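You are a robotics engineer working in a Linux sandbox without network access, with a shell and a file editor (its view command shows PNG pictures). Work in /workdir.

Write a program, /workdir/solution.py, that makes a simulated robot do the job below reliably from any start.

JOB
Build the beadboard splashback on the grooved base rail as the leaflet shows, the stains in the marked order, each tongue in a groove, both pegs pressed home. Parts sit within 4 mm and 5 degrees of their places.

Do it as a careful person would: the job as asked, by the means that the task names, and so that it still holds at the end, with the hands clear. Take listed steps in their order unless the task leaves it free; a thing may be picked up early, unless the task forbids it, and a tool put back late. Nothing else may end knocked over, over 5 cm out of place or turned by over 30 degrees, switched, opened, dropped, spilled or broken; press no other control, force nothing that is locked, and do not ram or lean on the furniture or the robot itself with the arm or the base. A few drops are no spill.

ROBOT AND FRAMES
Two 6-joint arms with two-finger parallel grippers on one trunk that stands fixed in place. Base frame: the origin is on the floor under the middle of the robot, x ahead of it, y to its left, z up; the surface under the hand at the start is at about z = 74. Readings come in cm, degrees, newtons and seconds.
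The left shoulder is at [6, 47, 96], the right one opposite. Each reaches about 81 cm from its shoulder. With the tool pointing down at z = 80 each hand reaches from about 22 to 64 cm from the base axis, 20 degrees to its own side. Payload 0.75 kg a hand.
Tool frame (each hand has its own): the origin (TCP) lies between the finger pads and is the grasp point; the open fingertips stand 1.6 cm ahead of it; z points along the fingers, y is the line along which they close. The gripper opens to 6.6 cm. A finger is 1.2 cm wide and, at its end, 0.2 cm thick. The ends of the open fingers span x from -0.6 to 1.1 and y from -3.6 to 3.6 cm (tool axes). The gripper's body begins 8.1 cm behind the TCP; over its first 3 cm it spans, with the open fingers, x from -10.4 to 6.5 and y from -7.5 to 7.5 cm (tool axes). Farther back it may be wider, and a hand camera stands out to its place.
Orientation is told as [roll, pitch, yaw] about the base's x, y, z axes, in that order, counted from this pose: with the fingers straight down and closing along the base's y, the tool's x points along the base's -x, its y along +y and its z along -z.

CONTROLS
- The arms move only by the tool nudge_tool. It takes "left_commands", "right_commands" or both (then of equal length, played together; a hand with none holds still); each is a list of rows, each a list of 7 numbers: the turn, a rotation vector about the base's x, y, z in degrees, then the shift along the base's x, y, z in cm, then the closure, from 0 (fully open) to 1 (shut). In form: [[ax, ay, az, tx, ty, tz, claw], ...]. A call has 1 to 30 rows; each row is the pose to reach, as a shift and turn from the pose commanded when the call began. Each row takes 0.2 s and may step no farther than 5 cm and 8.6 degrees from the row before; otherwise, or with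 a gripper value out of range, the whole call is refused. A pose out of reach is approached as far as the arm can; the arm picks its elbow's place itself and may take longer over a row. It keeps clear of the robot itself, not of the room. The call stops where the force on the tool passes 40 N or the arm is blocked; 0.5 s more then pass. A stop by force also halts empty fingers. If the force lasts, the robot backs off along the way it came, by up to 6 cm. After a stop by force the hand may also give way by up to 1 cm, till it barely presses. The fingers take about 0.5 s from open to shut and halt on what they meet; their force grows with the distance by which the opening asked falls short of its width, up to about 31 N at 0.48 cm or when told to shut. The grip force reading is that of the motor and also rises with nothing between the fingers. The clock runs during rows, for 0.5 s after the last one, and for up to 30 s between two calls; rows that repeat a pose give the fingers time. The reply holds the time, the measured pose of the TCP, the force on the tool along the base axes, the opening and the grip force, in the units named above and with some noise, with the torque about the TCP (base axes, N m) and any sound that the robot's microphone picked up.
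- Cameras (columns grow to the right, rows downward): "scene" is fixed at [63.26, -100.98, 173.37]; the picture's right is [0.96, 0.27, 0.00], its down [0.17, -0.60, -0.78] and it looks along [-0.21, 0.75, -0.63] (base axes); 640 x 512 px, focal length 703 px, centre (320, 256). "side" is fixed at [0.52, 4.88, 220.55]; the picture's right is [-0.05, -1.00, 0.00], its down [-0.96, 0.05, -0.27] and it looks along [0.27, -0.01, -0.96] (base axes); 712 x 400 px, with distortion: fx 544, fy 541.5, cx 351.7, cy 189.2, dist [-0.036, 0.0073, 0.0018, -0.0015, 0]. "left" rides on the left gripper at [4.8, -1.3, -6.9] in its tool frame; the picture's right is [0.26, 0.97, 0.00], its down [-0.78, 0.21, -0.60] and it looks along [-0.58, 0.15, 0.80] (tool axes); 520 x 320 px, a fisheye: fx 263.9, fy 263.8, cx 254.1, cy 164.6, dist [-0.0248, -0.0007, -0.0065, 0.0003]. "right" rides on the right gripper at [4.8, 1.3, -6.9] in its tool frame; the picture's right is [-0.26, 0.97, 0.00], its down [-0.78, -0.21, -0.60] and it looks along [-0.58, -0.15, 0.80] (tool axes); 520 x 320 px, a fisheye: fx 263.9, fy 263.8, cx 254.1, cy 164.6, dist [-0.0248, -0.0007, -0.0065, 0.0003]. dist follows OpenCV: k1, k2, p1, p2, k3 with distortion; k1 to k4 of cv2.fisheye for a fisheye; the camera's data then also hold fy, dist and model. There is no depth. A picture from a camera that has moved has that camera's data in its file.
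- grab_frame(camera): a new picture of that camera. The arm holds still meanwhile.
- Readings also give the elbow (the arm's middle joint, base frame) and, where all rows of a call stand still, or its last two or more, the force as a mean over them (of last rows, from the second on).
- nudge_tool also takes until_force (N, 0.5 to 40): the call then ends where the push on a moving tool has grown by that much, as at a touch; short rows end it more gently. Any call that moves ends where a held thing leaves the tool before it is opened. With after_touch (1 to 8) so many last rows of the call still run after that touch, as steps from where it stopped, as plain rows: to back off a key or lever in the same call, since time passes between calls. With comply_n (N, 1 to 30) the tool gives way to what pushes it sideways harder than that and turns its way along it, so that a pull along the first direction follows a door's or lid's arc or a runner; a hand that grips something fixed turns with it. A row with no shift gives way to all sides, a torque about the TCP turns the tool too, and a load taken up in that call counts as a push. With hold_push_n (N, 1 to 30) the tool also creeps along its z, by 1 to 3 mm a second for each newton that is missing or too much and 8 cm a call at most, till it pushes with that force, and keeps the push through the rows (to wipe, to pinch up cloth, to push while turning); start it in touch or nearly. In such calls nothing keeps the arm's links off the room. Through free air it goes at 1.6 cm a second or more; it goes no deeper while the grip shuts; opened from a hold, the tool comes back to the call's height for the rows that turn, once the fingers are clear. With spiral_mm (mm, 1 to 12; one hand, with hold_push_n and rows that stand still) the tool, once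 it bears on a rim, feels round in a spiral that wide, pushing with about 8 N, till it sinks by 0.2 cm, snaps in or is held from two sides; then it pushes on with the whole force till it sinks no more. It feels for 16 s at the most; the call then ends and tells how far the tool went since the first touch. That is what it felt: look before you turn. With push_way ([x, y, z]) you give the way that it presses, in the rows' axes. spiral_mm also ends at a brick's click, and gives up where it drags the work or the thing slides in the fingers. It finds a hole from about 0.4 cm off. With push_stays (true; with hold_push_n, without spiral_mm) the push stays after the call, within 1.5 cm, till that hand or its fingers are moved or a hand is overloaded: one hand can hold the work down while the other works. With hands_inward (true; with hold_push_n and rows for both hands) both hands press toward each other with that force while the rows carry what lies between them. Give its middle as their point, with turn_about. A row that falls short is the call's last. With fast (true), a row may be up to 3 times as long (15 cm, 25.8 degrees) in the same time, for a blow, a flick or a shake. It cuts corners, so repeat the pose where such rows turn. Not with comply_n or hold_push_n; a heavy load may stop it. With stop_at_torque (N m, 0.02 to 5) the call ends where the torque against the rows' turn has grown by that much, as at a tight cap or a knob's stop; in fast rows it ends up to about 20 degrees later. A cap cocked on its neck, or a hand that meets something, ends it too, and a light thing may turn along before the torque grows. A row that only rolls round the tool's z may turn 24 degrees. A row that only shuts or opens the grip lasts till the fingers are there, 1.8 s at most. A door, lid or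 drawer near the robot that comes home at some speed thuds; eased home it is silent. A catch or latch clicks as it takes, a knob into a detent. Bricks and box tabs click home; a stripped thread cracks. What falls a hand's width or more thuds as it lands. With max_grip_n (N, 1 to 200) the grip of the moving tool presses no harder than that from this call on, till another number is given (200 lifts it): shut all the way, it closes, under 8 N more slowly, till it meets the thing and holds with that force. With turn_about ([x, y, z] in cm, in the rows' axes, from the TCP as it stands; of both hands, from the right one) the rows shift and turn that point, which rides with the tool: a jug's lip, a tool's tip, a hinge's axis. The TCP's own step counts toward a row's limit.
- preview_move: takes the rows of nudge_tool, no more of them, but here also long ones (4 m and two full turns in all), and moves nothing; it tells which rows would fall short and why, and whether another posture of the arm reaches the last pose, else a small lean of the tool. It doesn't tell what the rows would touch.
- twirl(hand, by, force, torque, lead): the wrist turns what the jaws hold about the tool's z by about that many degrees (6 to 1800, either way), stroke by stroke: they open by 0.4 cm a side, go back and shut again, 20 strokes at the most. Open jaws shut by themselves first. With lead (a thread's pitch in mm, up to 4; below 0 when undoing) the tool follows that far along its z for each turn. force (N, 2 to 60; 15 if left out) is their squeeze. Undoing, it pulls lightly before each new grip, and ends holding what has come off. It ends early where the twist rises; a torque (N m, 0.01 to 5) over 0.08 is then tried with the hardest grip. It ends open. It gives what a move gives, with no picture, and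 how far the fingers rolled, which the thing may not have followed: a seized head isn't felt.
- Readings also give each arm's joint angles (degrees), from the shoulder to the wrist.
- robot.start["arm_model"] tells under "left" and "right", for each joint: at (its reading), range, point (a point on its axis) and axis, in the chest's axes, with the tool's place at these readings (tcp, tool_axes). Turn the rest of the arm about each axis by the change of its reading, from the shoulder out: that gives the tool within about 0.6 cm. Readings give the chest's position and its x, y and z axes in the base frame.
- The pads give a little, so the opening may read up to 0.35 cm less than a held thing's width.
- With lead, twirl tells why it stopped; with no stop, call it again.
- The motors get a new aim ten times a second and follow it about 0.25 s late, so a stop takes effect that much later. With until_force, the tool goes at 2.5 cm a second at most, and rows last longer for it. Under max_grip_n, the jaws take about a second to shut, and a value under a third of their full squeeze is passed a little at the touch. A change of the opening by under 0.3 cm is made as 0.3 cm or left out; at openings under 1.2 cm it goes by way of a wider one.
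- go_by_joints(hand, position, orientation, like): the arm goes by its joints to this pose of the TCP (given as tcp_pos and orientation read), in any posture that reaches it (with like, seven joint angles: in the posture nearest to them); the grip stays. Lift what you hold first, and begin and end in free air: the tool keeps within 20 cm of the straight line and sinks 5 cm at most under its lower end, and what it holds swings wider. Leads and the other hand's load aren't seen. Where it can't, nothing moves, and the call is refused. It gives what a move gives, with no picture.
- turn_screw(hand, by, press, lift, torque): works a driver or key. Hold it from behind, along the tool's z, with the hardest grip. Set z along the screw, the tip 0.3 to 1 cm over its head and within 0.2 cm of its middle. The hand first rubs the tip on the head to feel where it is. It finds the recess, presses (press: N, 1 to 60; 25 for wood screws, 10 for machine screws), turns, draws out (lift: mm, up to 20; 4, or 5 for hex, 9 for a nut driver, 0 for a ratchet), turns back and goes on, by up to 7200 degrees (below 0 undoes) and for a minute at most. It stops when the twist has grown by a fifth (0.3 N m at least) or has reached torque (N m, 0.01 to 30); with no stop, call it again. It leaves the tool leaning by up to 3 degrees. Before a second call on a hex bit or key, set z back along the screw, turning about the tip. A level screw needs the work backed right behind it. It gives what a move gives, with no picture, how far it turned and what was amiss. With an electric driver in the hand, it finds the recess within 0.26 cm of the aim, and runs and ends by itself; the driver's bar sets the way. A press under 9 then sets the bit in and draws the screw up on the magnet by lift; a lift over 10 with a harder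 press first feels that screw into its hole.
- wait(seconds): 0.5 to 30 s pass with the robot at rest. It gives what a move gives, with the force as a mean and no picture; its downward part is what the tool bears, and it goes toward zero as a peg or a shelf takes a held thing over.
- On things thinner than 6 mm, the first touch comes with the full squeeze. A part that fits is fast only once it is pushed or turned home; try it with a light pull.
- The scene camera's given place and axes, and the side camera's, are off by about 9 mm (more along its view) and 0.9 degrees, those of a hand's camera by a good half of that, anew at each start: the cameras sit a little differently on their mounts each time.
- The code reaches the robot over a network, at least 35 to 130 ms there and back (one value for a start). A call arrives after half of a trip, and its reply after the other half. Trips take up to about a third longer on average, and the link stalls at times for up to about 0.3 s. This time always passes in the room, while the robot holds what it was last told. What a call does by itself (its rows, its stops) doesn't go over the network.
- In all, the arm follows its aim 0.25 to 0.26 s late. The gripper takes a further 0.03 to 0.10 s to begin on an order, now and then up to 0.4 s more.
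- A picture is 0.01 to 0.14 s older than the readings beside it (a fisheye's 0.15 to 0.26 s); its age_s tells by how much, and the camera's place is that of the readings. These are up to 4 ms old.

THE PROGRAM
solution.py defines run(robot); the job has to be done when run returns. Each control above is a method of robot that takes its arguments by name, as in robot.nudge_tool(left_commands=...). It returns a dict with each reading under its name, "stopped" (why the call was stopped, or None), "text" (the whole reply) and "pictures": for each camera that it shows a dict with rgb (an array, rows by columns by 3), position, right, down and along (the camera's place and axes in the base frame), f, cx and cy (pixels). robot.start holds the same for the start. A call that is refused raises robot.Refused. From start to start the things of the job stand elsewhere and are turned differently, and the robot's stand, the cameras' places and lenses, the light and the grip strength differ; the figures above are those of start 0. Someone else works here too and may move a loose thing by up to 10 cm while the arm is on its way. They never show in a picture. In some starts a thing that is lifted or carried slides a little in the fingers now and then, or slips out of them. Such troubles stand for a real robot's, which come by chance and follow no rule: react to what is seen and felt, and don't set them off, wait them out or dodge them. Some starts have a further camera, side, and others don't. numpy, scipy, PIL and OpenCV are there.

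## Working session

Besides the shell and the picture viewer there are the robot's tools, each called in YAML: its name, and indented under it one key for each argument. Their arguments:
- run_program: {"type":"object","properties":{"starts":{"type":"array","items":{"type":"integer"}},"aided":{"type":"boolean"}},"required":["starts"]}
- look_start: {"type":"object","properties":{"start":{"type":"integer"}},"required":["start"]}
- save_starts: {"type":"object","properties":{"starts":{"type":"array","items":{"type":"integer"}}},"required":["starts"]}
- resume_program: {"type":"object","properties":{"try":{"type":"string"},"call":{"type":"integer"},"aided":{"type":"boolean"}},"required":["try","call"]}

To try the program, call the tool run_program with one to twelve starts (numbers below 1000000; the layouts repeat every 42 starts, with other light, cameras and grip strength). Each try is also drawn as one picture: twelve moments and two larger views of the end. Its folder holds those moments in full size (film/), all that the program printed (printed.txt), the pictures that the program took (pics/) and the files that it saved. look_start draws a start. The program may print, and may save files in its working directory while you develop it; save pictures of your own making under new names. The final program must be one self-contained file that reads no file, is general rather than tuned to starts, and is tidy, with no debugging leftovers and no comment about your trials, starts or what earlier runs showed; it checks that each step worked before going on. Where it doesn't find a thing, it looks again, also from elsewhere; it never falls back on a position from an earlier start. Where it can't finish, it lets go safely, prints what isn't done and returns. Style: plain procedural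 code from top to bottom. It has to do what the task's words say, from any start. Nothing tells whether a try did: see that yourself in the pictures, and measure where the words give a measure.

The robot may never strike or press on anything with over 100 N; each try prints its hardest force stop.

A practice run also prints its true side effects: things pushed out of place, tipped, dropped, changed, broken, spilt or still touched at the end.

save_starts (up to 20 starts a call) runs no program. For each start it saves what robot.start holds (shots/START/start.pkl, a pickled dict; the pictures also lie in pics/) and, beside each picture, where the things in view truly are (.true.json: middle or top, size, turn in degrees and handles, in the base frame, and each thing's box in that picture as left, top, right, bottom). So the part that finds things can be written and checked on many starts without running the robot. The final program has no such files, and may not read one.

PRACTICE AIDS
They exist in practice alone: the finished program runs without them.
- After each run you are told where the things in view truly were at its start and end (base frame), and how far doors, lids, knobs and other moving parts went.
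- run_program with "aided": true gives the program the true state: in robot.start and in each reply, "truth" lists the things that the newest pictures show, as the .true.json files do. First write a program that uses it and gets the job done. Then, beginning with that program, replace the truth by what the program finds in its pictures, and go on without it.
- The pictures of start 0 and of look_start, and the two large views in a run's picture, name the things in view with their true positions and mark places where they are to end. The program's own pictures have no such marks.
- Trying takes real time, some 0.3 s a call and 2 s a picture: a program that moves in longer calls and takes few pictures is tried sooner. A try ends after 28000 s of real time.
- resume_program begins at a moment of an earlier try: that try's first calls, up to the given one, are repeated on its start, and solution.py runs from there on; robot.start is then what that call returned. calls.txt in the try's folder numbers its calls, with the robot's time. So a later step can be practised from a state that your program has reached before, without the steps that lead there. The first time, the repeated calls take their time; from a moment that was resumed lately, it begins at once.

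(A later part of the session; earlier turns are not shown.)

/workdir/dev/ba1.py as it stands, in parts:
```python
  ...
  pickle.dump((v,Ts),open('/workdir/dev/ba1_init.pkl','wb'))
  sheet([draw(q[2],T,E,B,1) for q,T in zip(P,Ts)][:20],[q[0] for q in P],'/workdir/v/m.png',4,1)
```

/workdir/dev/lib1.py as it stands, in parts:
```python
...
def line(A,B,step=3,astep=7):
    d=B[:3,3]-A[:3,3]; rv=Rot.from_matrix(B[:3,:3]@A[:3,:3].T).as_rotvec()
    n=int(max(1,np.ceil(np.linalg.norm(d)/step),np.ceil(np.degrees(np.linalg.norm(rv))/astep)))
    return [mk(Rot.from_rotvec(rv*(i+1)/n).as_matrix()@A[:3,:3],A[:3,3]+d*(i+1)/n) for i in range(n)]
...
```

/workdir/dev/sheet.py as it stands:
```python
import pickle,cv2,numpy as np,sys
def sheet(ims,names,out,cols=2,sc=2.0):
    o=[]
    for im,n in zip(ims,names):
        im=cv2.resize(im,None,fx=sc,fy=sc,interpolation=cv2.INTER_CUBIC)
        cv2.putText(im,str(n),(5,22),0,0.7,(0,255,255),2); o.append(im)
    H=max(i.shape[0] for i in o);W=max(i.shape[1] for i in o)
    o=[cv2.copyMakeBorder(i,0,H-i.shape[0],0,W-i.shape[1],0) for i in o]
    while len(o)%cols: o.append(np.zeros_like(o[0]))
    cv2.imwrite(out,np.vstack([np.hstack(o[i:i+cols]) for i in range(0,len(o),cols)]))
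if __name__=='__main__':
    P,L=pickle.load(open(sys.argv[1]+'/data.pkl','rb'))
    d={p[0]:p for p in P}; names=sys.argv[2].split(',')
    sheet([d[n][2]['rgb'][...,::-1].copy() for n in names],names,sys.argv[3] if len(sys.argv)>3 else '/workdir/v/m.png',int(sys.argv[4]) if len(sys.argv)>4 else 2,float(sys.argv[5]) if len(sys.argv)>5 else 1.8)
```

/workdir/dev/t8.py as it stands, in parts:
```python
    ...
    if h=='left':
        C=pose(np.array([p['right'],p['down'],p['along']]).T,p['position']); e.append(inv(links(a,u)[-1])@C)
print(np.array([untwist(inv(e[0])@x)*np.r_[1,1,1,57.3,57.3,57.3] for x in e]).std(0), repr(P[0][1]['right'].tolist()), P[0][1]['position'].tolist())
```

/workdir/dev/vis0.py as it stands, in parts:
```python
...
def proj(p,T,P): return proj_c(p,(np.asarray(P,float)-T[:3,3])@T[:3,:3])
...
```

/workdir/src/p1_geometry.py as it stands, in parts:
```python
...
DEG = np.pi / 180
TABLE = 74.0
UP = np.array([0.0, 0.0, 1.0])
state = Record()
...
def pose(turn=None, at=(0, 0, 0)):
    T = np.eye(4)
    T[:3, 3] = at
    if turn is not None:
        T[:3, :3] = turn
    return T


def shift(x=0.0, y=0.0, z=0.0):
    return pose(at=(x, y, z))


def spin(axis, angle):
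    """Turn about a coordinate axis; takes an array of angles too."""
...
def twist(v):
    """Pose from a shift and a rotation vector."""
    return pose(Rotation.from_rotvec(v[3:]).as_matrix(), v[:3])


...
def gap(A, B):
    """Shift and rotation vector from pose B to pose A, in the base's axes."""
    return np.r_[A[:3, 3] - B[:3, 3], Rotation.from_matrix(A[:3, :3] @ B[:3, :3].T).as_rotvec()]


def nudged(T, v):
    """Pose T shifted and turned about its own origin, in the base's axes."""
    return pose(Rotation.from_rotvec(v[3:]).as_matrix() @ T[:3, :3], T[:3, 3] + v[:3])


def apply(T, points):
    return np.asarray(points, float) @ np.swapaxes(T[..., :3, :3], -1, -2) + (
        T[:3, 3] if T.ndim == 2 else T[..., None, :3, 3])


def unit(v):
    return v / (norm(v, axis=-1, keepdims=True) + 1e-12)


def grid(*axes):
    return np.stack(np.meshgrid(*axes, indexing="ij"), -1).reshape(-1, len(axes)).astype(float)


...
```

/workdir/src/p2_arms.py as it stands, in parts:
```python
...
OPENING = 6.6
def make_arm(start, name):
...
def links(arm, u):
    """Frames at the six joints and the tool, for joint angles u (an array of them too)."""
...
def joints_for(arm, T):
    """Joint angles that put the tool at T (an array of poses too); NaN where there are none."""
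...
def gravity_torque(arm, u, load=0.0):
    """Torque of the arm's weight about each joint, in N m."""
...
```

```bash
cd /workdir/dev; cat > t10.py <<'E'
from ba1 import *
v,Ts=pickle.load(open('ba2.pkl','rb')); d={q[0]:(q[2],T) for q,T in zip(P,Ts)}
def rect(n,x0,x1,y0,y1,z,px=70):
    p,T=d[n]; X,Y=np.meshgrid(np.arange(x1,x0,-1/px),np.arange(y1,y0,-1/px),indexing='ij'); uv=proj(p,T,np.dstack([X,Y,0*X+z])).astype(np.float32)
    im=cv2.remap(p['rgb'][...,::-1].copy(),uv[...,0],uv[...,1],cv2.INTER_CUBIC)
    for k in np.arange(np.ceil(y0),y1): cv2.line(im,(int((y1-k)*px),0),(int((y1-k)*px),10),(0,255,0)); cv2.putText(im,'%d'%k,(int((y1-k)*px),22),0,.4,(0,255,0))
    for k in np.arange(np.ceil(x0),x1): cv2.line(im,(0,int((x1-k)*px)),(10,int((x1-k)*px)),(0,255,0)); cv2.putText(im,'%d'%k,(12,int((x1-k)*px)),0,.4,(0,255,0))
    return im
ims=[rect('L15',28,32,32,40,90.5),rect('R11',28,32,-40,-32,90.5),rect('R12',39,43,-40,-32,90.5),rect('L2',47.5,51.5,18,26,78.3),rect('L3',47.5,51.5,18,26,78.3),rect('R2',47.5,51.5,-28,-20,78.3),rect('R3',47.5,51.5,-28,-20,78.3),rect('L13',35.5,39.5,18,26,76.2),rect('R6',35.5,39.5,-28,-20,76.2)]
sheet(ims,['']*9,'/workdir/v/m.png',3,1)
E
python3 t10.py
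```

```text
(no output)
```

View /workdir/v/m.png

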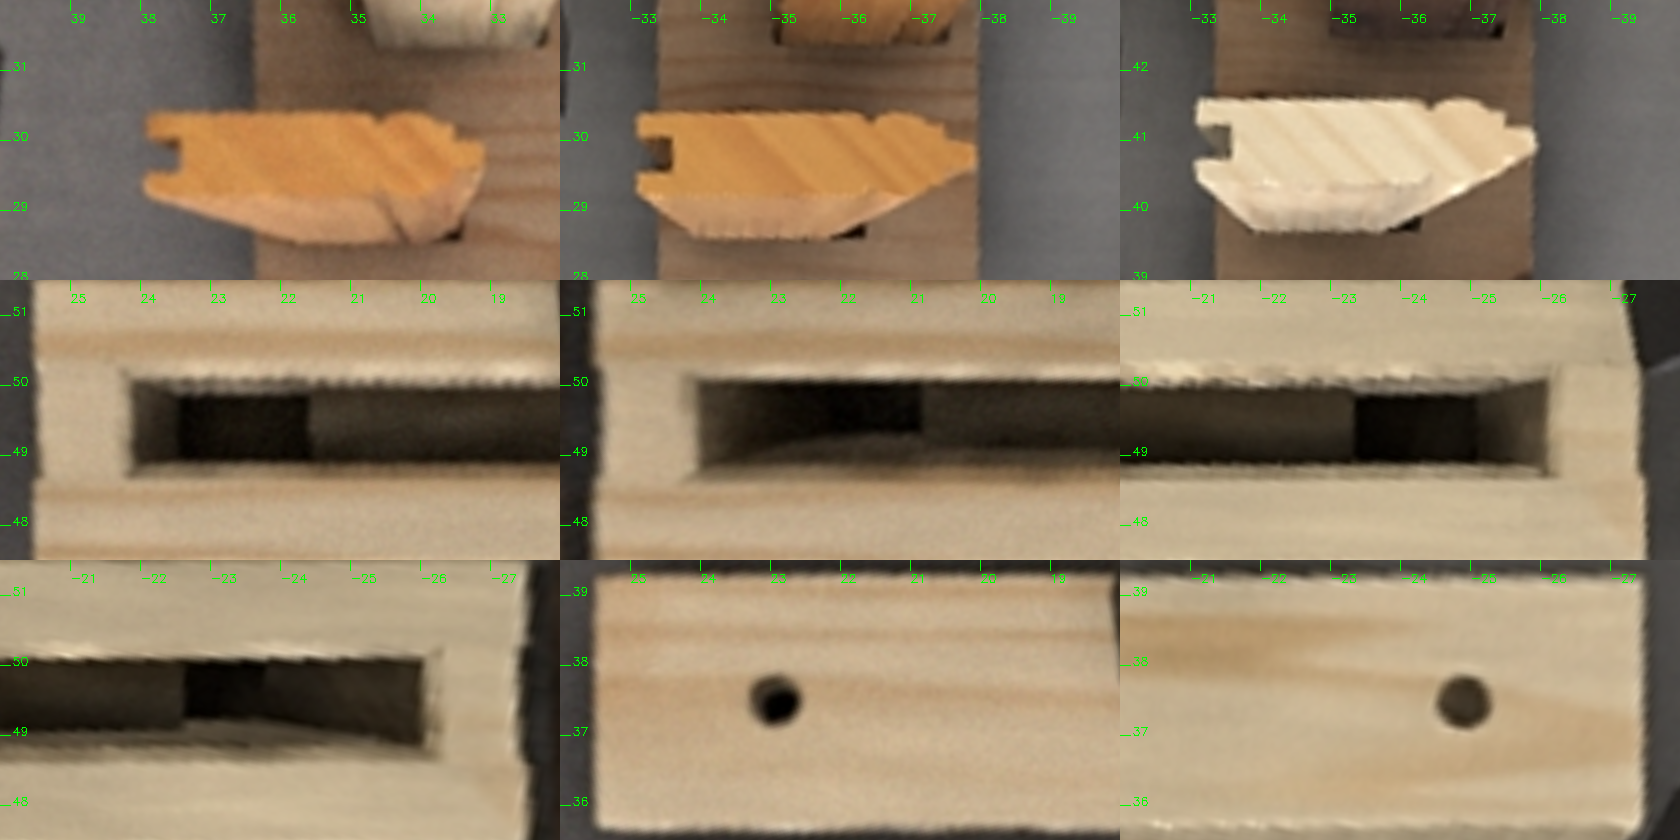

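```bash
cd /workdir/src && cat > p3_things.py <<'E'
# ---------------------------------------------------------------- things
# The panel's frame: origin under the middle of the rail, x the way the panel grows (left to right),
# y away from the robot, z up. A part's own frame lies like the panel's when the part is in its place.

RAIL_TOP = 4.3
SLOT_FLOOR = 2.5
PANEL_TOP = 18.5
POST_X = 23.9
PITCH = 4.41
BOARD_COUNT = 10
RACK_SLOTS = [(x + 2.4 * (i % 2), -19.7 + 5.6 * i) for x in (-36.5, 34.5) for i in range(5)]


def rectangle(x0, x1, y0, y1):
    return [(x0, y0), (x1, y0), (x1, y1), (x0, y1)]


def circle(radius):
    return [(radius * np.cos(a), radius * np.sin(a)) for a in np.arange(16) * np.pi / 8]


def make_shape(prisms, boxes, spacing=0.35):
    """Samples along the edges of upright prisms (point, direction, two face normals), and solid boxes."""
    samples = []
    for profile, low, high in prisms:
        corners = np.c_[np.array(profile, float), np.zeros(len(profile))]
        sides = np.roll(corners, -1, 0) - corners
        normals = unit(np.cross(sides, UP))
        for k, corner in enumerate(corners):
            edges = [(corner + low * UP, sides[k], normals[k], -UP), (corner + high * UP, sides[k], normals[k], UP)]
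            if np.cross(sides[k - 1], sides[k])[2] > 0:
                edges.append((corner + low * UP, (high - low) * UP, normals[k - 1], normals[k]))
            for start, run, first, second in edges:
                n = max(1, round(norm(run) / spacing))
                samples += [(start + run * (i + 0.5) / n, run / n, first, second) for i in range(n)]
    boxes = np.array(boxes, float).reshape(-1, 3, 2).transpose(0, 2, 1)
    skin = [grid(*[np.linspace(a, b, 2 + int((b - a) / 1.1)) for a, b in box.T]) for box in boxes]
    return Record(samples=np.array(samples), boxes=boxes, skin=np.concatenate(skin))


def block_shape(boxes, spacing=0.35):
    return make_shape([(rectangle(*b[:4]), b[4], b[5]) for b in boxes], boxes, spacing)


POST_BOXES = [(-1.8, 1.8, -1.3, 1.3, -5.35, 7.85), (-1.22, 1.22, -0.55, 0.55, -8.85, -5.35),
              (-1.2, 1.2, -0.6, 0.6, 7.85, 8.85)]
BOARD_HALF = [(-1.9, -0.24), (-2.4, -0.24), (-2.4, -0.6), (1.5, -0.6), (1.95, -0.38), (1.95, -0.2), (2.4, -0.19)]
SHAPES = {
    "fixture": block_shape([(-26.5, 26.5, -2.2, 2.2, 0, RAIL_TOP), (-39.9, -30.7, -21.7, 4.7, 0, 3),
                            (31.1, 40.3, -21.7, 4.7, 0, 3), (-4.2, 4.2, -22.4, -19.6, 0, 2.8)], 0.6),
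    "board": make_shape([(BOARD_HALF + [(x, -y) for x, y in BOARD_HALF[::-1]], -8, 8)],
                        [(-2.4, 1.6, -0.6, 0.6, -8, 8), (1.6, 2.4, -0.19, 0.19, -8, 8)]),
    "tongued post": block_shape(POST_BOXES + [(1.8, 2.2, -0.19, 0.19, -5.35, 7.85)]),
    "grooved post": block_shape(POST_BOXES),
    "cap": block_shape([(-26.5, 26.5, -1.8, 1.8, -1.1, 1.1)], 0.5),
    "peg": make_shape([(circle(0.8), 0.7, 1.9), (circle(0.35), -1.8, 0.7)],
                      [(-0.56, 0.56, -0.56, 0.56, 0.7, 1.9), (-0.25, 0.25, -0.25, 0.25, -1.9, 0.7)], 0.2),
}


def add_thing(kind, T, where):
    """Enters a thing in the picture of the world; where is "fixed", "rack", "table", "hand" or "panel"."""
    thing = Record(kind=kind, shape=SHAPES[kind], T=T, where=where, stain=None)
    state.things.append(thing)
    return thing


def in_panel(x, y=0.0, z=0.0):
    return state.fixture.T @ shift(x, y, z)


def board_x(index):
    return 1.8 - POST_X + 2.4 + PITCH * index


E
cat > p4_vision.py <<'E'
# ---------------------------------------------------------------- pictures

def project(lens, points):
    """Pixels of points given in the camera's frame."""
    x, y, z = points[..., 0], points[..., 1], points[..., 2]
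    k = lens.get("dist")
    if lens.get("model") == "fisheye":
        radius = np.hypot(x, y) + 1e-9
        angle = np.minimum(np.arctan2(radius, z), 1.5)
        scale = angle * np.polyval([*k[3::-1], 1], angle ** 2) / radius
        x, y = x * scale, y * scale
    else:
        x, y = x / np.maximum(z, 1), y / np.maximum(z, 1)
        if k is not None:
            r2 = np.minimum(x * x + y * y, 2)
            scale = np.polyval([k[4], k[1], k[0], 1], r2)
            x, y = (x * scale + 2 * k[2] * x * y + k[3] * (r2 + 2 * x * x),
                    y * scale + 2 * k[3] * x * y + k[2] * (r2 + 2 * y * y))
    return np.stack([lens["f"] * x + lens["cx"], lens.get("fy", lens["f"]) * y + lens["cy"]], -1)


def pixels(shot, points):
    return project(shot.lens, (points - shot.T[:3, 3]) @ shot.T[:3, :3])


def sample(image, uv):
    """Bilinear values of a picture at pixels uv; zero outside it."""
    flat = uv.reshape(-1, 2).astype(np.float32)
    padded = np.pad(flat, ((0, 512 - len(flat) % 512), (0, 0))).reshape(-1, 512, 2)
    values = cv2.remap(image, padded, None, cv2.INTER_LINEAR).reshape((-1,) + image.shape[2:])
    return values[:len(flat)].reshape(uv.shape[:-1] + image.shape[2:])


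def grey_gains(rgb):
    """Channel gains that make the picture's commonest tint, that of the table, neutral."""
    small = cv2.resize(rgb.astype(np.float32), None, fx=0.25, fy=0.25, interpolation=cv2.INTER_AREA).reshape(-1, 3)
    small = small[(small.min(1) > 35) & (small.max(1) < 170)]
    tints = np.log(small[:, [0, 2]] / small[:, [1]])
    centre = np.zeros(2)
    for width in (0.12, 0.08, 0.05, 0.04, 0.03, 0.03):
        weights = np.exp(-((tints - centre) ** 2).sum(1) / (2 * width ** 2)) + 1e-9
        centre = weights @ tints / weights.sum()
    return np.exp([-centre[0], 0, -centre[1]]).astype(np.float32)


def make_shot(picture, gains):
    """A picture with its camera's pose, colour features for edges, and how much each pixel looks like wood."""
    turn = Rotation.from_matrix(np.array([picture["right"], picture["down"], picture["along"]]).T).as_matrix()
    rgb = picture["rgb"].astype(np.float32) * gains
    soft = cv2.GaussianBlur(rgb, (0, 0), 1.0)
    warmth = (soft[..., 0] - soft[..., 2]) / (soft.sum(2) + 40)
    mix = np.array([[1 / 3, 1 / 3, 1 / 3], [1.5, 0, -1.5], [-0.5, 1, -0.5]], np.float32)
    usable = np.zeros(warmth.shape, np.uint8)
    usable[3:-3, 3:-3] = 1
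    if picture.get("model") == "fisheye":
        rows, columns = np.indices(warmth.shape)
        usable[np.hypot(columns - picture["cx"], rows - picture["cy"]) > 0.96 * picture["f"]] = 0
    return Record(lens={k: v for k, v in picture.items() if k != "rgb"}, T=pose(turn, picture["position"]),
                  rgb=soft, features=cv2.GaussianBlur(rgb, (0, 0), 0.6) @ mix.T,
                  wood=np.clip((warmth - 0.02) / 0.05, 0, 1), usable=usable)


def solids(things):
    """All boxes of these things: inverse poses, centres, half sizes."""
    boxes = [(inv(t.T), box.mean(0), (box[1] - box[0]) / 2) for t in things for box in t.shape.boxes]
    return [np.array(column) for column in zip(*boxes)]


def first_hit(origin, rays, things):
    """How far along each ray (in lengths of the ray) the first of the things is met; infinite if none."""
    if not things:
        return np.full(len(rays), np.inf)
    inverses, centres, halves = solids(things)
    start = (inverses[:, :3, :3] @ origin + inverses[:, :3, 3] - centres)[..., None]
    way = inverses[:, :3, :3] @ rays.T + 1e-9
    middle, half = -start / way, halves[..., None] / abs(way)
    near, far = (middle - half).max(1), (middle + half).min(1)
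    return np.where((near < far) & (near > 0), near, np.inf).min(0)


def in_view(shot, points):
    uv = pixels(shot, points)
    return (sample(shot.usable, uv) > 0) & ((points - shot.T[:3, 3]) @ shot.T[:3, 2] > 1)


def outline(shot, thing):
    """The visible points of a thing's outline: place, pixel, outward normal, whether the table is behind, weight."""
    eye = shot.T[:3, 3]
    S = thing.shape.samples @ thing.T[:3, :3].T
    S[:, 0] += thing.T[:3, 3]
    facing = np.einsum("nij,nj->ni", S[:, 2:], eye - S[:, 0]) > 0
    S = S[facing[:, 0] != facing[:, 1]]
    S = S[in_view(shot, S[:, 0])]
    points, runs = S[:, 0], S[:, 1]
    outward = unit(np.cross(runs, points - eye))
    outward *= np.sign((outward * (S[:, 2] + S[:, 3])).sum(1))[:, None]
    uv = pixels(shot, points)
    along = (pixels(shot, points + 0.1 * runs) - uv) * 10
    normals = unit(along[:, ::-1] * [1, -1])
    normals *= np.sign(((pixels(shot, points + 0.05 * outward) - uv) * normals).sum(1))[:, None]
    distance = norm(points - eye, axis=1)
    others = [t for t in state.things if t is not thing] + [thing]
    clear = first_hit(eye, points + 0.07 * unit(S[:, 2] + S[:, 3]) - eye, others) > 1 - 0.02 / distance
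    clear &= norm(along, axis=1) * distance / shot.lens["f"] > 0.15 * norm(runs, axis=1)
    beside = points + outward * (2.5 * distance / shot.lens["f"])[:, None] - eye
    clear &= np.isinf(first_hit(eye, beside, [thing])) | (thing.kind == "fixture")
    ground = apply(inv(state.fixture.T), eye + beside * ((TABLE - eye[2]) / np.minimum(beside[:, 2], -1e-6))[:, None])
    plain = np.isinf(first_hit(eye, beside, others)) & (abs(ground[:, 0]) < 48) & (abs(ground[:, 1] + 2) < 24)
    weights = np.minimum(norm(along, axis=1) / 4, 1)
    return points[clear], uv[clear], normals[clear], plain[clear], weights[clear]


def edge_profiles(shot, uv, normals, plain, offsets):
    """Along each normal: the picture's gradient, and how much it looks like a thing's outline (0 to 1)."""
    line = uv[:, None] + offsets[None, :, None] * normals[:, None]
    across, along = normals[:, None], normals[:, None, ::-1] * [1, -1]
    change = sum(sample(shot.features, line - across / 2 + k * along) -
                 sample(shot.features, line + across / 2 + k * along) for k in (-0.8, 0.8)) / 2
    gradient = norm(change, axis=2)
    step = np.clip(1.6 * (sample(shot.wood, line - 2.5 * across) - sample(shot.wood, line + 2.5 * across)), 0, 1)
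    likeness = gradient ** 2 / (gradient ** 2 + 50) * np.where(plain[:, None], step, 0.3 + 0.5 * step)
    return gradient, likeness * sample(shot.usable, line)


def edge_rows(shot, points, uv, normals, centre):
    """How far each outline point moves along its normal, in pixels, for a small shift and turn about centre."""
    slope = np.stack([((pixels(shot, points + 0.01 * e) - uv) * normals).sum(1) / 0.01 for e in np.eye(3)], 1)
    return np.c_[slope, np.cross(points - centre, slope)]


def best_guess(rows, likeness, weights, offsets, mean, covariance):
    """The shift and turn, drawn about mean, that lays the outline best on the edges."""
    random = np.random.default_rng(len(rows))
    step = offsets[1] - offsets[0]
    centre, spread, stiffness = mean, covariance, inv(covariance)
    for _ in range(7):
        blur = max(1.0, 0.25 * np.sqrt(np.mean(((rows @ spread) * rows).sum(1))))
        table = cv2.GaussianBlur(likeness.astype(np.float32), (0, 0), blur / step, sigmaY=0.01,
                                 borderType=cv2.BORDER_CONSTANT) * (weights * blur)[:, None]
        guesses = centre + random.normal(size=(700, 6)) @ np.linalg.cholesky(spread).T
        columns = np.clip(np.rint((guesses @ rows.T - offsets[0]) / step), 0, len(offsets) - 1).astype(int)
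        scores = table[np.arange(len(rows)), columns].sum(1)
        scores -= 0.004 * weights.sum() * (((guesses - mean) @ stiffness) * (guesses - mean)).sum(1)
        best = guesses[np.argsort(-scores)[:35]]
        centre, spread = best.mean(0), 0.9 * np.cov(best.T) + 0.1 * spread
    return centre


def fit_outline(shots, thing, mover, covariance):
    """Moves mover (the thing, or the shot's camera) until the thing's outline lies on the pictures' edges.

    Returns the share of the outline that found an edge, its length, and the normal equations of the edges.
    """
    sign = 1 if mover is thing else -1
    expected, stiffness = mover.T.copy(), inv(covariance)
    result = Record(share=0.0, length=0.0, H=np.zeros((6, 6)), g=np.zeros(6))
    for stage, reach in enumerate((None, None, 4.0, 2.5, 2.0)):
        seen = [(shot, *outline(shot, thing)) for shot in shots]
        seen = [entry for entry in seen if len(entry[1])]
        if sum(len(entry[1]) for entry in seen) < 8:
            return result
        rows = sign * np.concatenate([edge_rows(s, P, uv, n, mover.T[:3, 3]) for s, P, uv, n, _, _ in seen])
        weights = np.concatenate([entry[5] for entry in seen])
        if reach is None:
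            spread = covariance * (1.0, 0.15)[stage]
            doubt = np.sqrt(np.mean(((rows @ spread) * rows).sum(1)))
            if doubt < 1.2:
                continue
            offsets = np.linspace(-1, 1, 81) * min(3.5 * doubt + 3, 70)
        else:
            offsets = np.arange(-reach - 0.5, reach + 0.6, 0.5)
        profiles = [edge_profiles(s, uv, n, plain, offsets) for s, _, uv, n, plain, _ in seen]
        gradient, likeness = (np.concatenate(column) for column in zip(*profiles))
        if reach is None:
            mover.T = nudged(mover.T, best_guess(rows, likeness, weights, offsets, np.zeros(6), spread))
            continue
        peaks = (gradient[:, 1:-1] >= gradient[:, :-2]) & (gradient[:, 1:-1] > gradient[:, 2:])
        merit = peaks * likeness[:, 1:-1] * np.sqrt(gradient[:, 1:-1]) * np.exp(-(offsets[1:-1] / reach) ** 2)
        index, column = np.arange(len(rows)), merit.argmax(1) + 1
        before, peak, after = (gradient[index, column + k] for k in (-1, 0, 1))
        found = offsets[column] + np.clip(0.25 * (before - after) / np.minimum(before - 2 * peak + after, -1e-6), -1, 1)
        trust = likeness[index, column] * (merit.max(1) > 0)
        move, away = np.zeros(6), gap(mover.T, expected)
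        for _ in range(5):
            misses = rows @ move - found
            pull = weights * trust / (1 + (misses / (0.3 * reach)) ** 2) ** 2 / 0.7 ** 2
            result.H = rows.T @ (rows * pull[:, None])
            move -= np.linalg.solve(result.H + stiffness, rows.T @ (pull * misses) + stiffness @ (away + move))
        mover.T = nudged(mover.T, move)
        misses = rows @ move - found
        result.g = rows.T @ (pull * misses)
        result.length = weights.sum()
        result.share = weights[(abs(misses) < 1) & (trust > 0.12)].sum() / result.length
    return result


def spread_of(T, shifts, turns):
    """Covariance in the base's axes from standard deviations (cm, degrees) along the axes of T."""
    axes = np.kron(np.eye(2), T[:3, :3])
    return axes @ np.diag(np.r_[shifts, np.multiply(turns, DEG)] ** 2) @ axes.T


E
cat > p5_calib.py <<'E'
# ---------------------------------------------------------------- where the hands truly are
# Each arm has a list of corrections, fitted to its camera's pictures of the rail and the racks:
# base (6), camera mount (6), and for each joint an offset, a give under gravity and two waves.

CORRECTION_DOUBT = np.r_[2.5, 2.5, 0.4, np.array([0.3, 0.3, 1.5]) * DEG, 0.35, 0.35, 0.6, np.full(3, 0.25 * DEG),
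                         np.array([1, 1.5, 1.5, 2, 2, 2]) * DEG, np.array([0.01, 0.15, 0.15, 1, 1, 0.01]) * DEG,
                         np.full(12, 0.4 * DEG)]
PICTURE_NOISE = np.diag(np.r_[np.full(3, 0.04), np.full(3, 0.09 * DEG)] ** 2)


def joint_errors(arm, u, corrections):
    offset, give, sine, cosine = corrections[12:].reshape(4, 6)
    return offset + give * gravity_torque(arm, u) + sine * np.sin(u) + cosine * np.cos(u)


def base_error(arm, corrections):
    return shift(*arm.shoulder) @ twist(corrections[:6]) @ shift(*-arm.shoulder)


def true_links(arm, u, corrections=None):
    corrections = arm.corrections if corrections is None else corrections
    base = base_error(arm, corrections)
    return [base @ frame for frame in links(arm, u + joint_errors(arm, u, corrections))]


def tool_pose(arm):
    return true_links(arm, arm.joints)[-1]


def camera_mount(arm, corrections=None):
    return arm.mount @ twist((arm.corrections if corrections is None else corrections)[6:12])


def solve(arm, T):
    """Joint readings at which the tool is truly at T."""
    goal = joints_for(arm, inv(base_error(arm, arm.corrections)) @ T)
    return goal - joint_errors(arm, goal - joint_errors(arm, goal, arm.corrections), arm.corrections)


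def camera_slopes(arm, u):
    """Camera poses for an array of joint readings, and their change with each correction."""
    def cameras(corrections):
        return true_links(arm, u, corrections)[-1] @ camera_mount(arm, corrections)

    now = cameras(arm.corrections)
    moved = np.stack([cameras(arm.corrections + 1e-5 * e) for e in np.eye(len(arm.corrections))], 1)
    turn = moved[..., :3, :3] @ np.swapaxes(now[:, None, :3, :3], -1, -2)
    slopes = np.concatenate([moved[..., :3, 3] - now[:, None, :3, 3], turn[..., [2, 0, 1], [1, 2, 0]]], -1)
    return now, np.swapaxes(slopes, 1, 2) / 1e-5


def calibrate(arm):
    """Fits the arm's corrections to all its sightings so far."""
    for _ in range(3 if len(arm.sightings) < 6 else 1):
        H = np.diag(CORRECTION_DOUBT ** -2.0)
        g = H @ arm.corrections
        H[6:12, 6:12] += arm.finger_fit.H
        g[6:12] += arm.finger_fit.H @ (arm.corrections[6:12] - arm.finger_fit.mount)
        poses, slopes = camera_slopes(arm, np.array([s.joints for s in arm.sightings]))
        for sighting, T, J in zip(arm.sightings, poses, slopes):
            miss = gap(T, sighting.T)
            weight = 1 if sighting is arm.sightings[-1] else 1 / (1 + miss @ sighting.H @ miss / 60)
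            H += weight * J.T @ sighting.H @ J
            g += weight * J.T @ (sighting.H @ miss + sighting.g)
        arm.covariance = inv(H)
        arm.corrections = arm.corrections - arm.covariance @ g


def register(arm, shot):
    """Finds the camera's true pose from the rail and the racks, and learns from it."""
    poses, slopes = camera_slopes(arm, arm.joints[None])
    shot.T = poses[0]
    fit = fit_outline([shot], state.fixture, shot, slopes[0] @ arm.covariance @ slopes[0].T + 2 * PICTURE_NOISE)
    shot.share = fit.share
    if fit.share < 0.45 or fit.length < 25:
        shot.T = poses[0]
        return False
    soften = inv(np.eye(6) + fit.H @ PICTURE_NOISE)
    arm.sightings.append(Record(joints=arm.joints, T=shot.T, H=soften @ fit.H, g=soften @ fit.g))
    calibrate(arm)
    return True


FINGER_LINES = [((0.87, 0.24, 1.6), (1.7, 1.96, -2.5), np.linspace(0.06, 0.85, 24)),
                ((0.6, 0, 1.6), (-0.11, 0, 1.6), np.linspace(0.25, 0.75, 5)),
                ((-0.11, 0, 1.6), (-1.58, 0.41, -2.5), np.linspace(0.06, 0.95, 24))]


def fit_fingers(arm, shots):
    """Finds how the camera sits on the hand from the dark, open fingers in its pictures."""
    grey = np.mean([shot.features[..., 0] for shot in shots], 0)
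    light = np.mean([np.log(shot.features[..., 0] + 25) for shot in shots], 0)
    view = Record(lens=shots[0].lens, T=arm.mount)
    lines = np.array([(np.add(a, f * np.subtract(b, a)), np.subtract(b, a), (0.2, 0.65, -0.45))
                      for a, b, fractions in FINGER_LINES for f in fractions])
    lines[:, [0, 2], 1] += OPENING / 2
    points, runs, middles = np.concatenate([lines, lines * [1, -1, 1]]).transpose(1, 0, 2)

    def seen():
        uv = pixels(view, points)
        normals = unit((pixels(view, points + 0.01 * runs) - uv)[:, ::-1] * [1, -1])
        return uv, normals * np.sign(((uv - pixels(view, middles)) * normals).sum(1))[:, None]

    steps = np.arange(-1.3, 1.31, 0.1)
    guesses = grid(steps, steps, np.arange(-2, 2.1, 0.2))
    uv, normals = project(view.lens, apply(inv(view.T), points) - guesses[:, None]), seen()[1]
    soft = cv2.GaussianBlur(light, (0, 0), 1.2)
    inside, outside = sample(soft, uv - 2.5 * normals), sample(soft, uv + 2.5 * normals)
    scores = (np.clip(outside - inside, -0.3, 0.3) * (inside > 1) * (outside > 1)).sum(1)
    mount = np.r_[guesses[np.argmax(scores - 0.3 * (guesses ** 2).sum(1))], 0, 0, 0]
    stiffness = np.diag(CORRECTION_DOUBT[6:12] ** -2.0)
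    for reach in (6, 4, 3, 2, 2, 2):
        view.T = arm.mount @ twist(mount)
        uv, normals = seen()
        offsets = np.arange(-reach - 1, reach + 1.1, 0.5)
        line = uv[:, None] + offsets[None, :, None] * normals[:, None]
        rise, slope = (sample(im, line[:, 2:]) - sample(im, line[:, :-2]) for im in (light, grey))
        index, column = np.arange(len(uv)), rise[:, 1:-1].argmax(1) + 1
        before, peak, after = (slope[index, column + k] for k in (-1, 0, 1))
        found = offsets[column + 1] + np.clip(0.25 * (before - after) / np.minimum(before - 2 * peak + after, -1e-6), -1, 1)
        rows = -edge_rows(view, points, uv, normals, view.T[:3, 3]) @ np.kron(np.eye(2), view.T[:3, :3])
        pull = np.clip(rise[index, column] / 0.1, 0, 1) ** 2 * (uv[:, 1] < len(grey) - 8)
        pull = pull / (1 + (found / (0.4 * reach)) ** 2) ** 2
        H = rows.T @ (rows * pull[:, None])
        mount = mount + np.linalg.solve(H + stiffness, rows.T @ (pull * found) - stiffness @ mount)
    H = inv(np.eye(6) + H @ np.diag(np.r_[np.full(3, 0.04), np.full(3, 0.3 * DEG)] ** 2)) @ H
    return Record(mount=mount, H=H, share=np.mean(abs(found) < 1))


def begin_calibration(arm, picture):
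    arm.gains = grey_gains(picture["rgb"])
    arm.mount = inv(links(arm, arm.joints)[-1]) @ make_shot(picture, arm.gains).T
    arm.corrections = np.zeros(len(CORRECTION_DOUBT))
    arm.covariance = np.diag(CORRECTION_DOUBT ** 2)
    arm.finger_fit = Record(mount=np.zeros(6), H=np.zeros((6, 6)))
    arm.sightings = []


FINGER_SECTIONS = ((1.7, (-0.3, 0.95), (0, 0.3)), (-2.5, (-1.65, 1.8), (0, 2.05)),
                   (-3.6, (-2.3, 2.3), (-0.2, 3.6)), (-5.5, (-3.6, 2.8), (-0.2, 4.2)), (-8, (-6, 2), (-0.2, 5)))


def mask_fingers(arm, shot):
    """Marks the pixels that the hand's own fingers cover as unusable."""
    into_camera = inv(camera_mount(arm))
    cover = np.zeros_like(shot.usable)
    for side in (-1, 1):
        rings = [grid(xs, side * (arm.width / 2 + np.array(ys)), [z]) for z, xs, ys in FINGER_SECTIONS]
        for a, b in zip(rings, rings[1:]):
            corners = np.concatenate([a + (b - a) * f for f in (0, 0.33, 0.67, 1)])
            uv = project(shot.lens, apply(into_camera, corners)).round().astype(np.int32)
            cv2.fillConvexPoly(cover, cv2.convexHull(uv), 1)
    shot.usable[cv2.dilate(cover, np.ones((7, 7), np.uint8)) > 0] = 0


E
cat > ../dev/common.py <<'E'
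import pickle,json,time,sys,glob
sys.path.insert(0,'/workdir/dev')
from sheet import sheet
for f in sorted(glob.glob('/workdir/src/p*.py')): exec(compile(open(f).read(),f,'exec'))
np.set_printoptions(precision=2,suppress=True,linewidth=200)
D6=np.r_[1,1,1,1/DEG,1/DEG,1/DEG]
def drawn(shot,things,sc=1.5,mask=False):
    im=np.clip(shot.rgb[...,::-1],0,255).astype(np.uint8)
    if mask: im[shot.usable==0,0]=120
    im=cv2.resize(im,None,fx=sc,fy=sc,interpolation=cv2.INTER_CUBIC)
    for t in things:
        P,uv,n,plain,w=outline(shot,t)
        for u,s in zip(uv,plain): cv2.circle(im,tuple(int(x) for x in ((u+.5)*sc-.5)*16),10,(0,255,0) if s else (255,80,0),-1,cv2.LINE_AA,4)
    return im
def truth_pose(x):
    n=x['name']; a=x['yaw']*DEG; c=x['centre']
    if 'board' in n: return 'board',shift(*c)@spin(2,a)
    if 'post' in n: return n,shift(*c)@spin(2,a)@spin(0,np.pi/2)@shift(-.2*(n[0]=='t'))
    if 'cap' in n: return 'cap',shift(*c)@spin(2,a)
    if 'peg' in n: return 'peg',shift(*c)@spin(2,a)@spin(0,np.pi/2)
    return None,None
def world_from_truth(tr,loose=True):
    b=np.array([x['centre'] for x in tr if 'board' in x['name']]); dx=round(b[:,0].min()-29.8); dy=round(b[:,1].max()-35.5)
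    state.things=[]; state.fixture=add_thing('fixture',shift(49.5+dx,-1+dy,74)@spin(2,-np.pi/2),'fixed')
    for x in tr:
        k,T=truth_pose(x)
        if k and (loose or k=='board'): add_thing(k,T,'rack' if k=='board' else 'table').stain=x['name'].split()[0]
    return dx,dy
def truth_of(s): return json.load(open(f'/workdir/shots/{s}/pics/000_side.true.json'))['things']
E
cat > ../dev/t11.py <<'E'
exec(open('/workdir/dev/common.py').read())
OUT={}
for s in(1,2):
    st,P,L,_=pickle.load(open(f'/workdir/runs/007_start{s}/data.pkl','rb'))
    world_from_truth(st['truth'],False); state.fixture.T=nudged(state.fixture.T,np.zeros(6))
    for h in('left','right'):
        a=make_arm(st,h); begin_calibration(a,st['pictures'][h]); t0=time.time()
        pics=[(st['pictures'][h],a.joints)]+[(p[1],p[2]) for p in P if p[0]==h]
        shots=[make_shot(p,a.gains) for p,u in pics]
        a.finger_fit=fit_fingers(a,shots[:6]); a.corrections[6:12]=a.finger_fit.mount
        print(s,h,a.gains,'fing',a.finger_fit.mount*D6,a.finger_fit.share,fit_fingers(a,shots[6:12]).mount*D6,time.time()-t0); t0=time.time(); E=[]
        for sh,(p,u) in zip(shots,pics):
            a.joints=u; mask_fingers(a,sh); pred=tool_pose(a)@camera_mount(a); ok=register(a,sh); E.append(np.r_[gap(sh.T,pred)*D6,sh.share])
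        E=np.array(E); print(E[:6]); print(' later rms',np.sqrt((E[12:,:6]**2).mean(0)),E[:,6],(time.time()-t0)/len(E))
        print(' fit rms',np.std([gap(true_links(a,x.joints)[-1]@camera_mount(a),x.T)*D6 for x in a.sightings],0))
        c=a.corrections; print(c[:6]*D6,c[6:12]*D6); print(c[12:].reshape(4,6)/DEG)
        OUT[s,h]=(a,shots)
        if s==1 and h=='left': sheet([drawn(sh,[state.fixture],1.2,True) for sh in shots[:9]],range(9),'/workdir/v/m.png',3,1)
pickle.dump(OUT,open('/workdir/dev/cal.pkl','wb'))
E
cd ..; python3 dev/t11.py
```

```text
1 left [0.97 1.   1.02] fing [ 0.45  0.42 -0.39 -0.06  0.18  0.04] 1.0 [ 0.45  0.42 -0.39 -0.06  0.17  0.04] 1.180478572845459
[[-0.62 -0.5  -0.12 -2.01 -2.06  0.38  0.93]
 [ 0.02  0.04  0.11 -0.1   0.3  -0.15  0.99]
 [ 0.1  -0.23 -0.04 -0.2   0.21 -0.12  0.93]
 [ 0.07 -0.03  0.03 -0.15 -0.14  0.05  0.93]
 [-0.05 -0.05  0.   -0.1  -0.11 -0.04  0.97]
 [ 0.01  0.03 -0.12 -0.1   0.14  0.2   0.98]]
 later rms [0.06 0.03 0.05 0.11 0.1  0.1 ] [0.93 0.99 0.93 0.93 0.97 0.98 0.98 0.92 0.81 0.93 0.89 0.95 0.79 0.89 0.98 0.94 0.98 0.9  0.95 0.77 0.99 0.95 0.91 0.91 0.96 0.85 0.92 0.96 0.97 0.84 0.96 0.81 1.  ] 0.1069436723535711
 fit rms [0.05 0.04 0.05 0.09 0.11 0.07]
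[-0.98 -0.03  0.1   0.15 -0.01  0.06] [ 0.47  0.43 -0.39 -0.2   0.22  0.09]
[[ 0.03  0.53  0.35  0.53 -2.57 -0.45]
 [ 0.   -0.07  0.01  0.1   0.06  0.  ]
 [-0.05 -0.03 -0.3  -0.15 -0.46 -0.03]
 [-0.21 -0.18  0.16 -0.43  0.12  0.02]]
1 right [0.94 1.   1.02] fing [ 0.54  0.26  1.31 -0.34  0.11  0.17] 0.9716981132075472 [ 0.54  0.27  1.31 -0.31  0.11  0.17] 1.4713687896728516
[[-0.08  0.39 -0.24 -2.03 -3.25  1.62  0.84]
 [-0.33 -0.02  0.1   0.12  0.69  0.24  0.97]
 [ 0.16 -0.01  0.23 -0.11 -0.52 -0.43  0.95]
 [-0.13 -0.02 -0.02 -0.31  0.68 -0.12  0.94]
 [-0.04 -0.12 -0.03 -0.2  -0.01 -0.06  0.92]
 [-0.01  0.19  0.09  0.33  0.07  0.26  0.97]]
 later rms [0.06 0.04 0.04 0.17 0.09 0.21] [0.84 0.97 0.95 0.94 0.92 0.97 0.91 0.98 0.98 0.96 0.94 0.91 0.92 0.96 0.94 0.96 0.96 0.91 0.97 0.94 0.76 0.83 0.96 0.98 0.94 0.97 0.19 0.98 0.71 0.97 0.81 0.97 0.97] 0.12108880100828229
 fit rms [0.05 0.05 0.04 0.14 0.08 0.1 ]
[-0.22  0.21  0.13 -0.19  0.24  0.8 ] [ 0.57  0.29  1.28 -0.63  0.34  0.21]
[[ 0.36  0.98 -0.13 -3.65 -0.23  0.18]
 [-0.   -0.1  -0.2   0.3   0.17  0.  ]
 [-0.09  0.25  0.38  0.16  0.12 -0.03]
 [ 0.12 -0.25 -0.05  0.01 -0.07  0.01]]
2 left [0.98 1.   1.03] fing [-0.52  0.17 -0.1   0.06 -0.14  0.4 ] 1.0 [-0.51  0.17 -0.1   0.05 -0.14  0.39] 1.1863510608673096
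[[-0.17  0.04 -0.32  0.88 -1.62 -2.41  0.94]
 [-0.05  0.09  0.04  0.03 -0.16 -0.08  0.93]
 [-0.06 -0.2  -0.07  0.15  0.07 -0.07  0.89]
 [ 0.15  0.07 -0.02  0.51 -0.26 -0.01  0.94]
 [ 0.02  0.19 -0.12  0.5   0.2   0.25  0.89]
 [-0.1  -0.05 -0.01 -0.04  0.06 -0.08  0.96]]
 later rms [0.04 0.06 0.05 0.16 0.14 0.15] [0.94 0.93 0.89 0.94 0.89 0.96 0.88 0.93 0.96 0.91 0.94 0.91 0.92 0.95 0.97 0.66 0.93 0.98 0.99 0.87 0.92 0.98 0.91 0.99 0.6  0.88 0.96 0.94 0.91 0.86 0.95 0.95 0.92] 0.09489273302482837
 fit rms [0.05 0.06 0.06 0.11 0.1  0.12]
[-0.14 -0.15  0.13  0.2  -0.44  0.03] [-0.47  0.21 -0.12  0.17 -0.25  0.08]
[[ 0.01  0.15 -0.93  1.71 -0.19  2.29]
 [ 0.    0.04  0.2  -0.47 -0.18 -0.  ]
 [ 0.47 -0.05  0.14 -0.35 -0.04 -0.08]
 [-0.17  0.17 -0.1  -0.07  0.06 -0.03]]
2 right [0.97 1.   1.06] fing [-0.14  0.06  0.36 -0.06 -0.02  0.22] 1.0 [-0.14  0.06  0.35 -0.13 -0.01  0.23] 1.0879464149475098
[[-0.17  0.2   0.04 -0.1  -1.85  0.93  0.94]
 [-0.11 -0.09 -0.24 -0.61 -0.04 -0.12  0.91]
 [-0.01 -0.13 -0.08 -0.16 -0.07 -0.22  0.93]
 [-0.2  -0.21 -0.4  -0.6  -0.4  -0.43  0.94]
 [ 0.03  0.06  0.04  0.02 -0.    0.21  0.97]
 [ 0.41 -0.12  0.    0.01 -0.19 -0.99  0.79]]
 later rms [0.08 0.06 0.07 0.19 0.15 0.15] [0.94 0.91 0.93 0.94 0.97 0.79 0.9  0.92 0.9  0.94 0.77 0.88 0.96 0.92 0.92 0.2  0.9  0.85 0.28 0.84 0.9  0.9  0.94 0.83 0.89 0.92 0.91 0.89 0.99 0.91 0.95 0.84 0.81] 0.0947994463371508
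 fit rms [0.08 0.07 0.05 0.14 0.14 0.18]
[-0.55  0.1   0.19 -0.05  0.15 -0.31] [-0.22  0.13  0.33 -0.43  0.28  0.27]
[[-0.14 -0.02 -0.55 -1.13 -1.06 -0.21]
 [ 0.    0.01  0.01  0.81  0.44 -0.  ]
 [ 0.31  0.16  0.36  0.18 -0.26 -0.01]
 [ 0.83  0.12  0.03  0.05 -0.16  0.11]]
```

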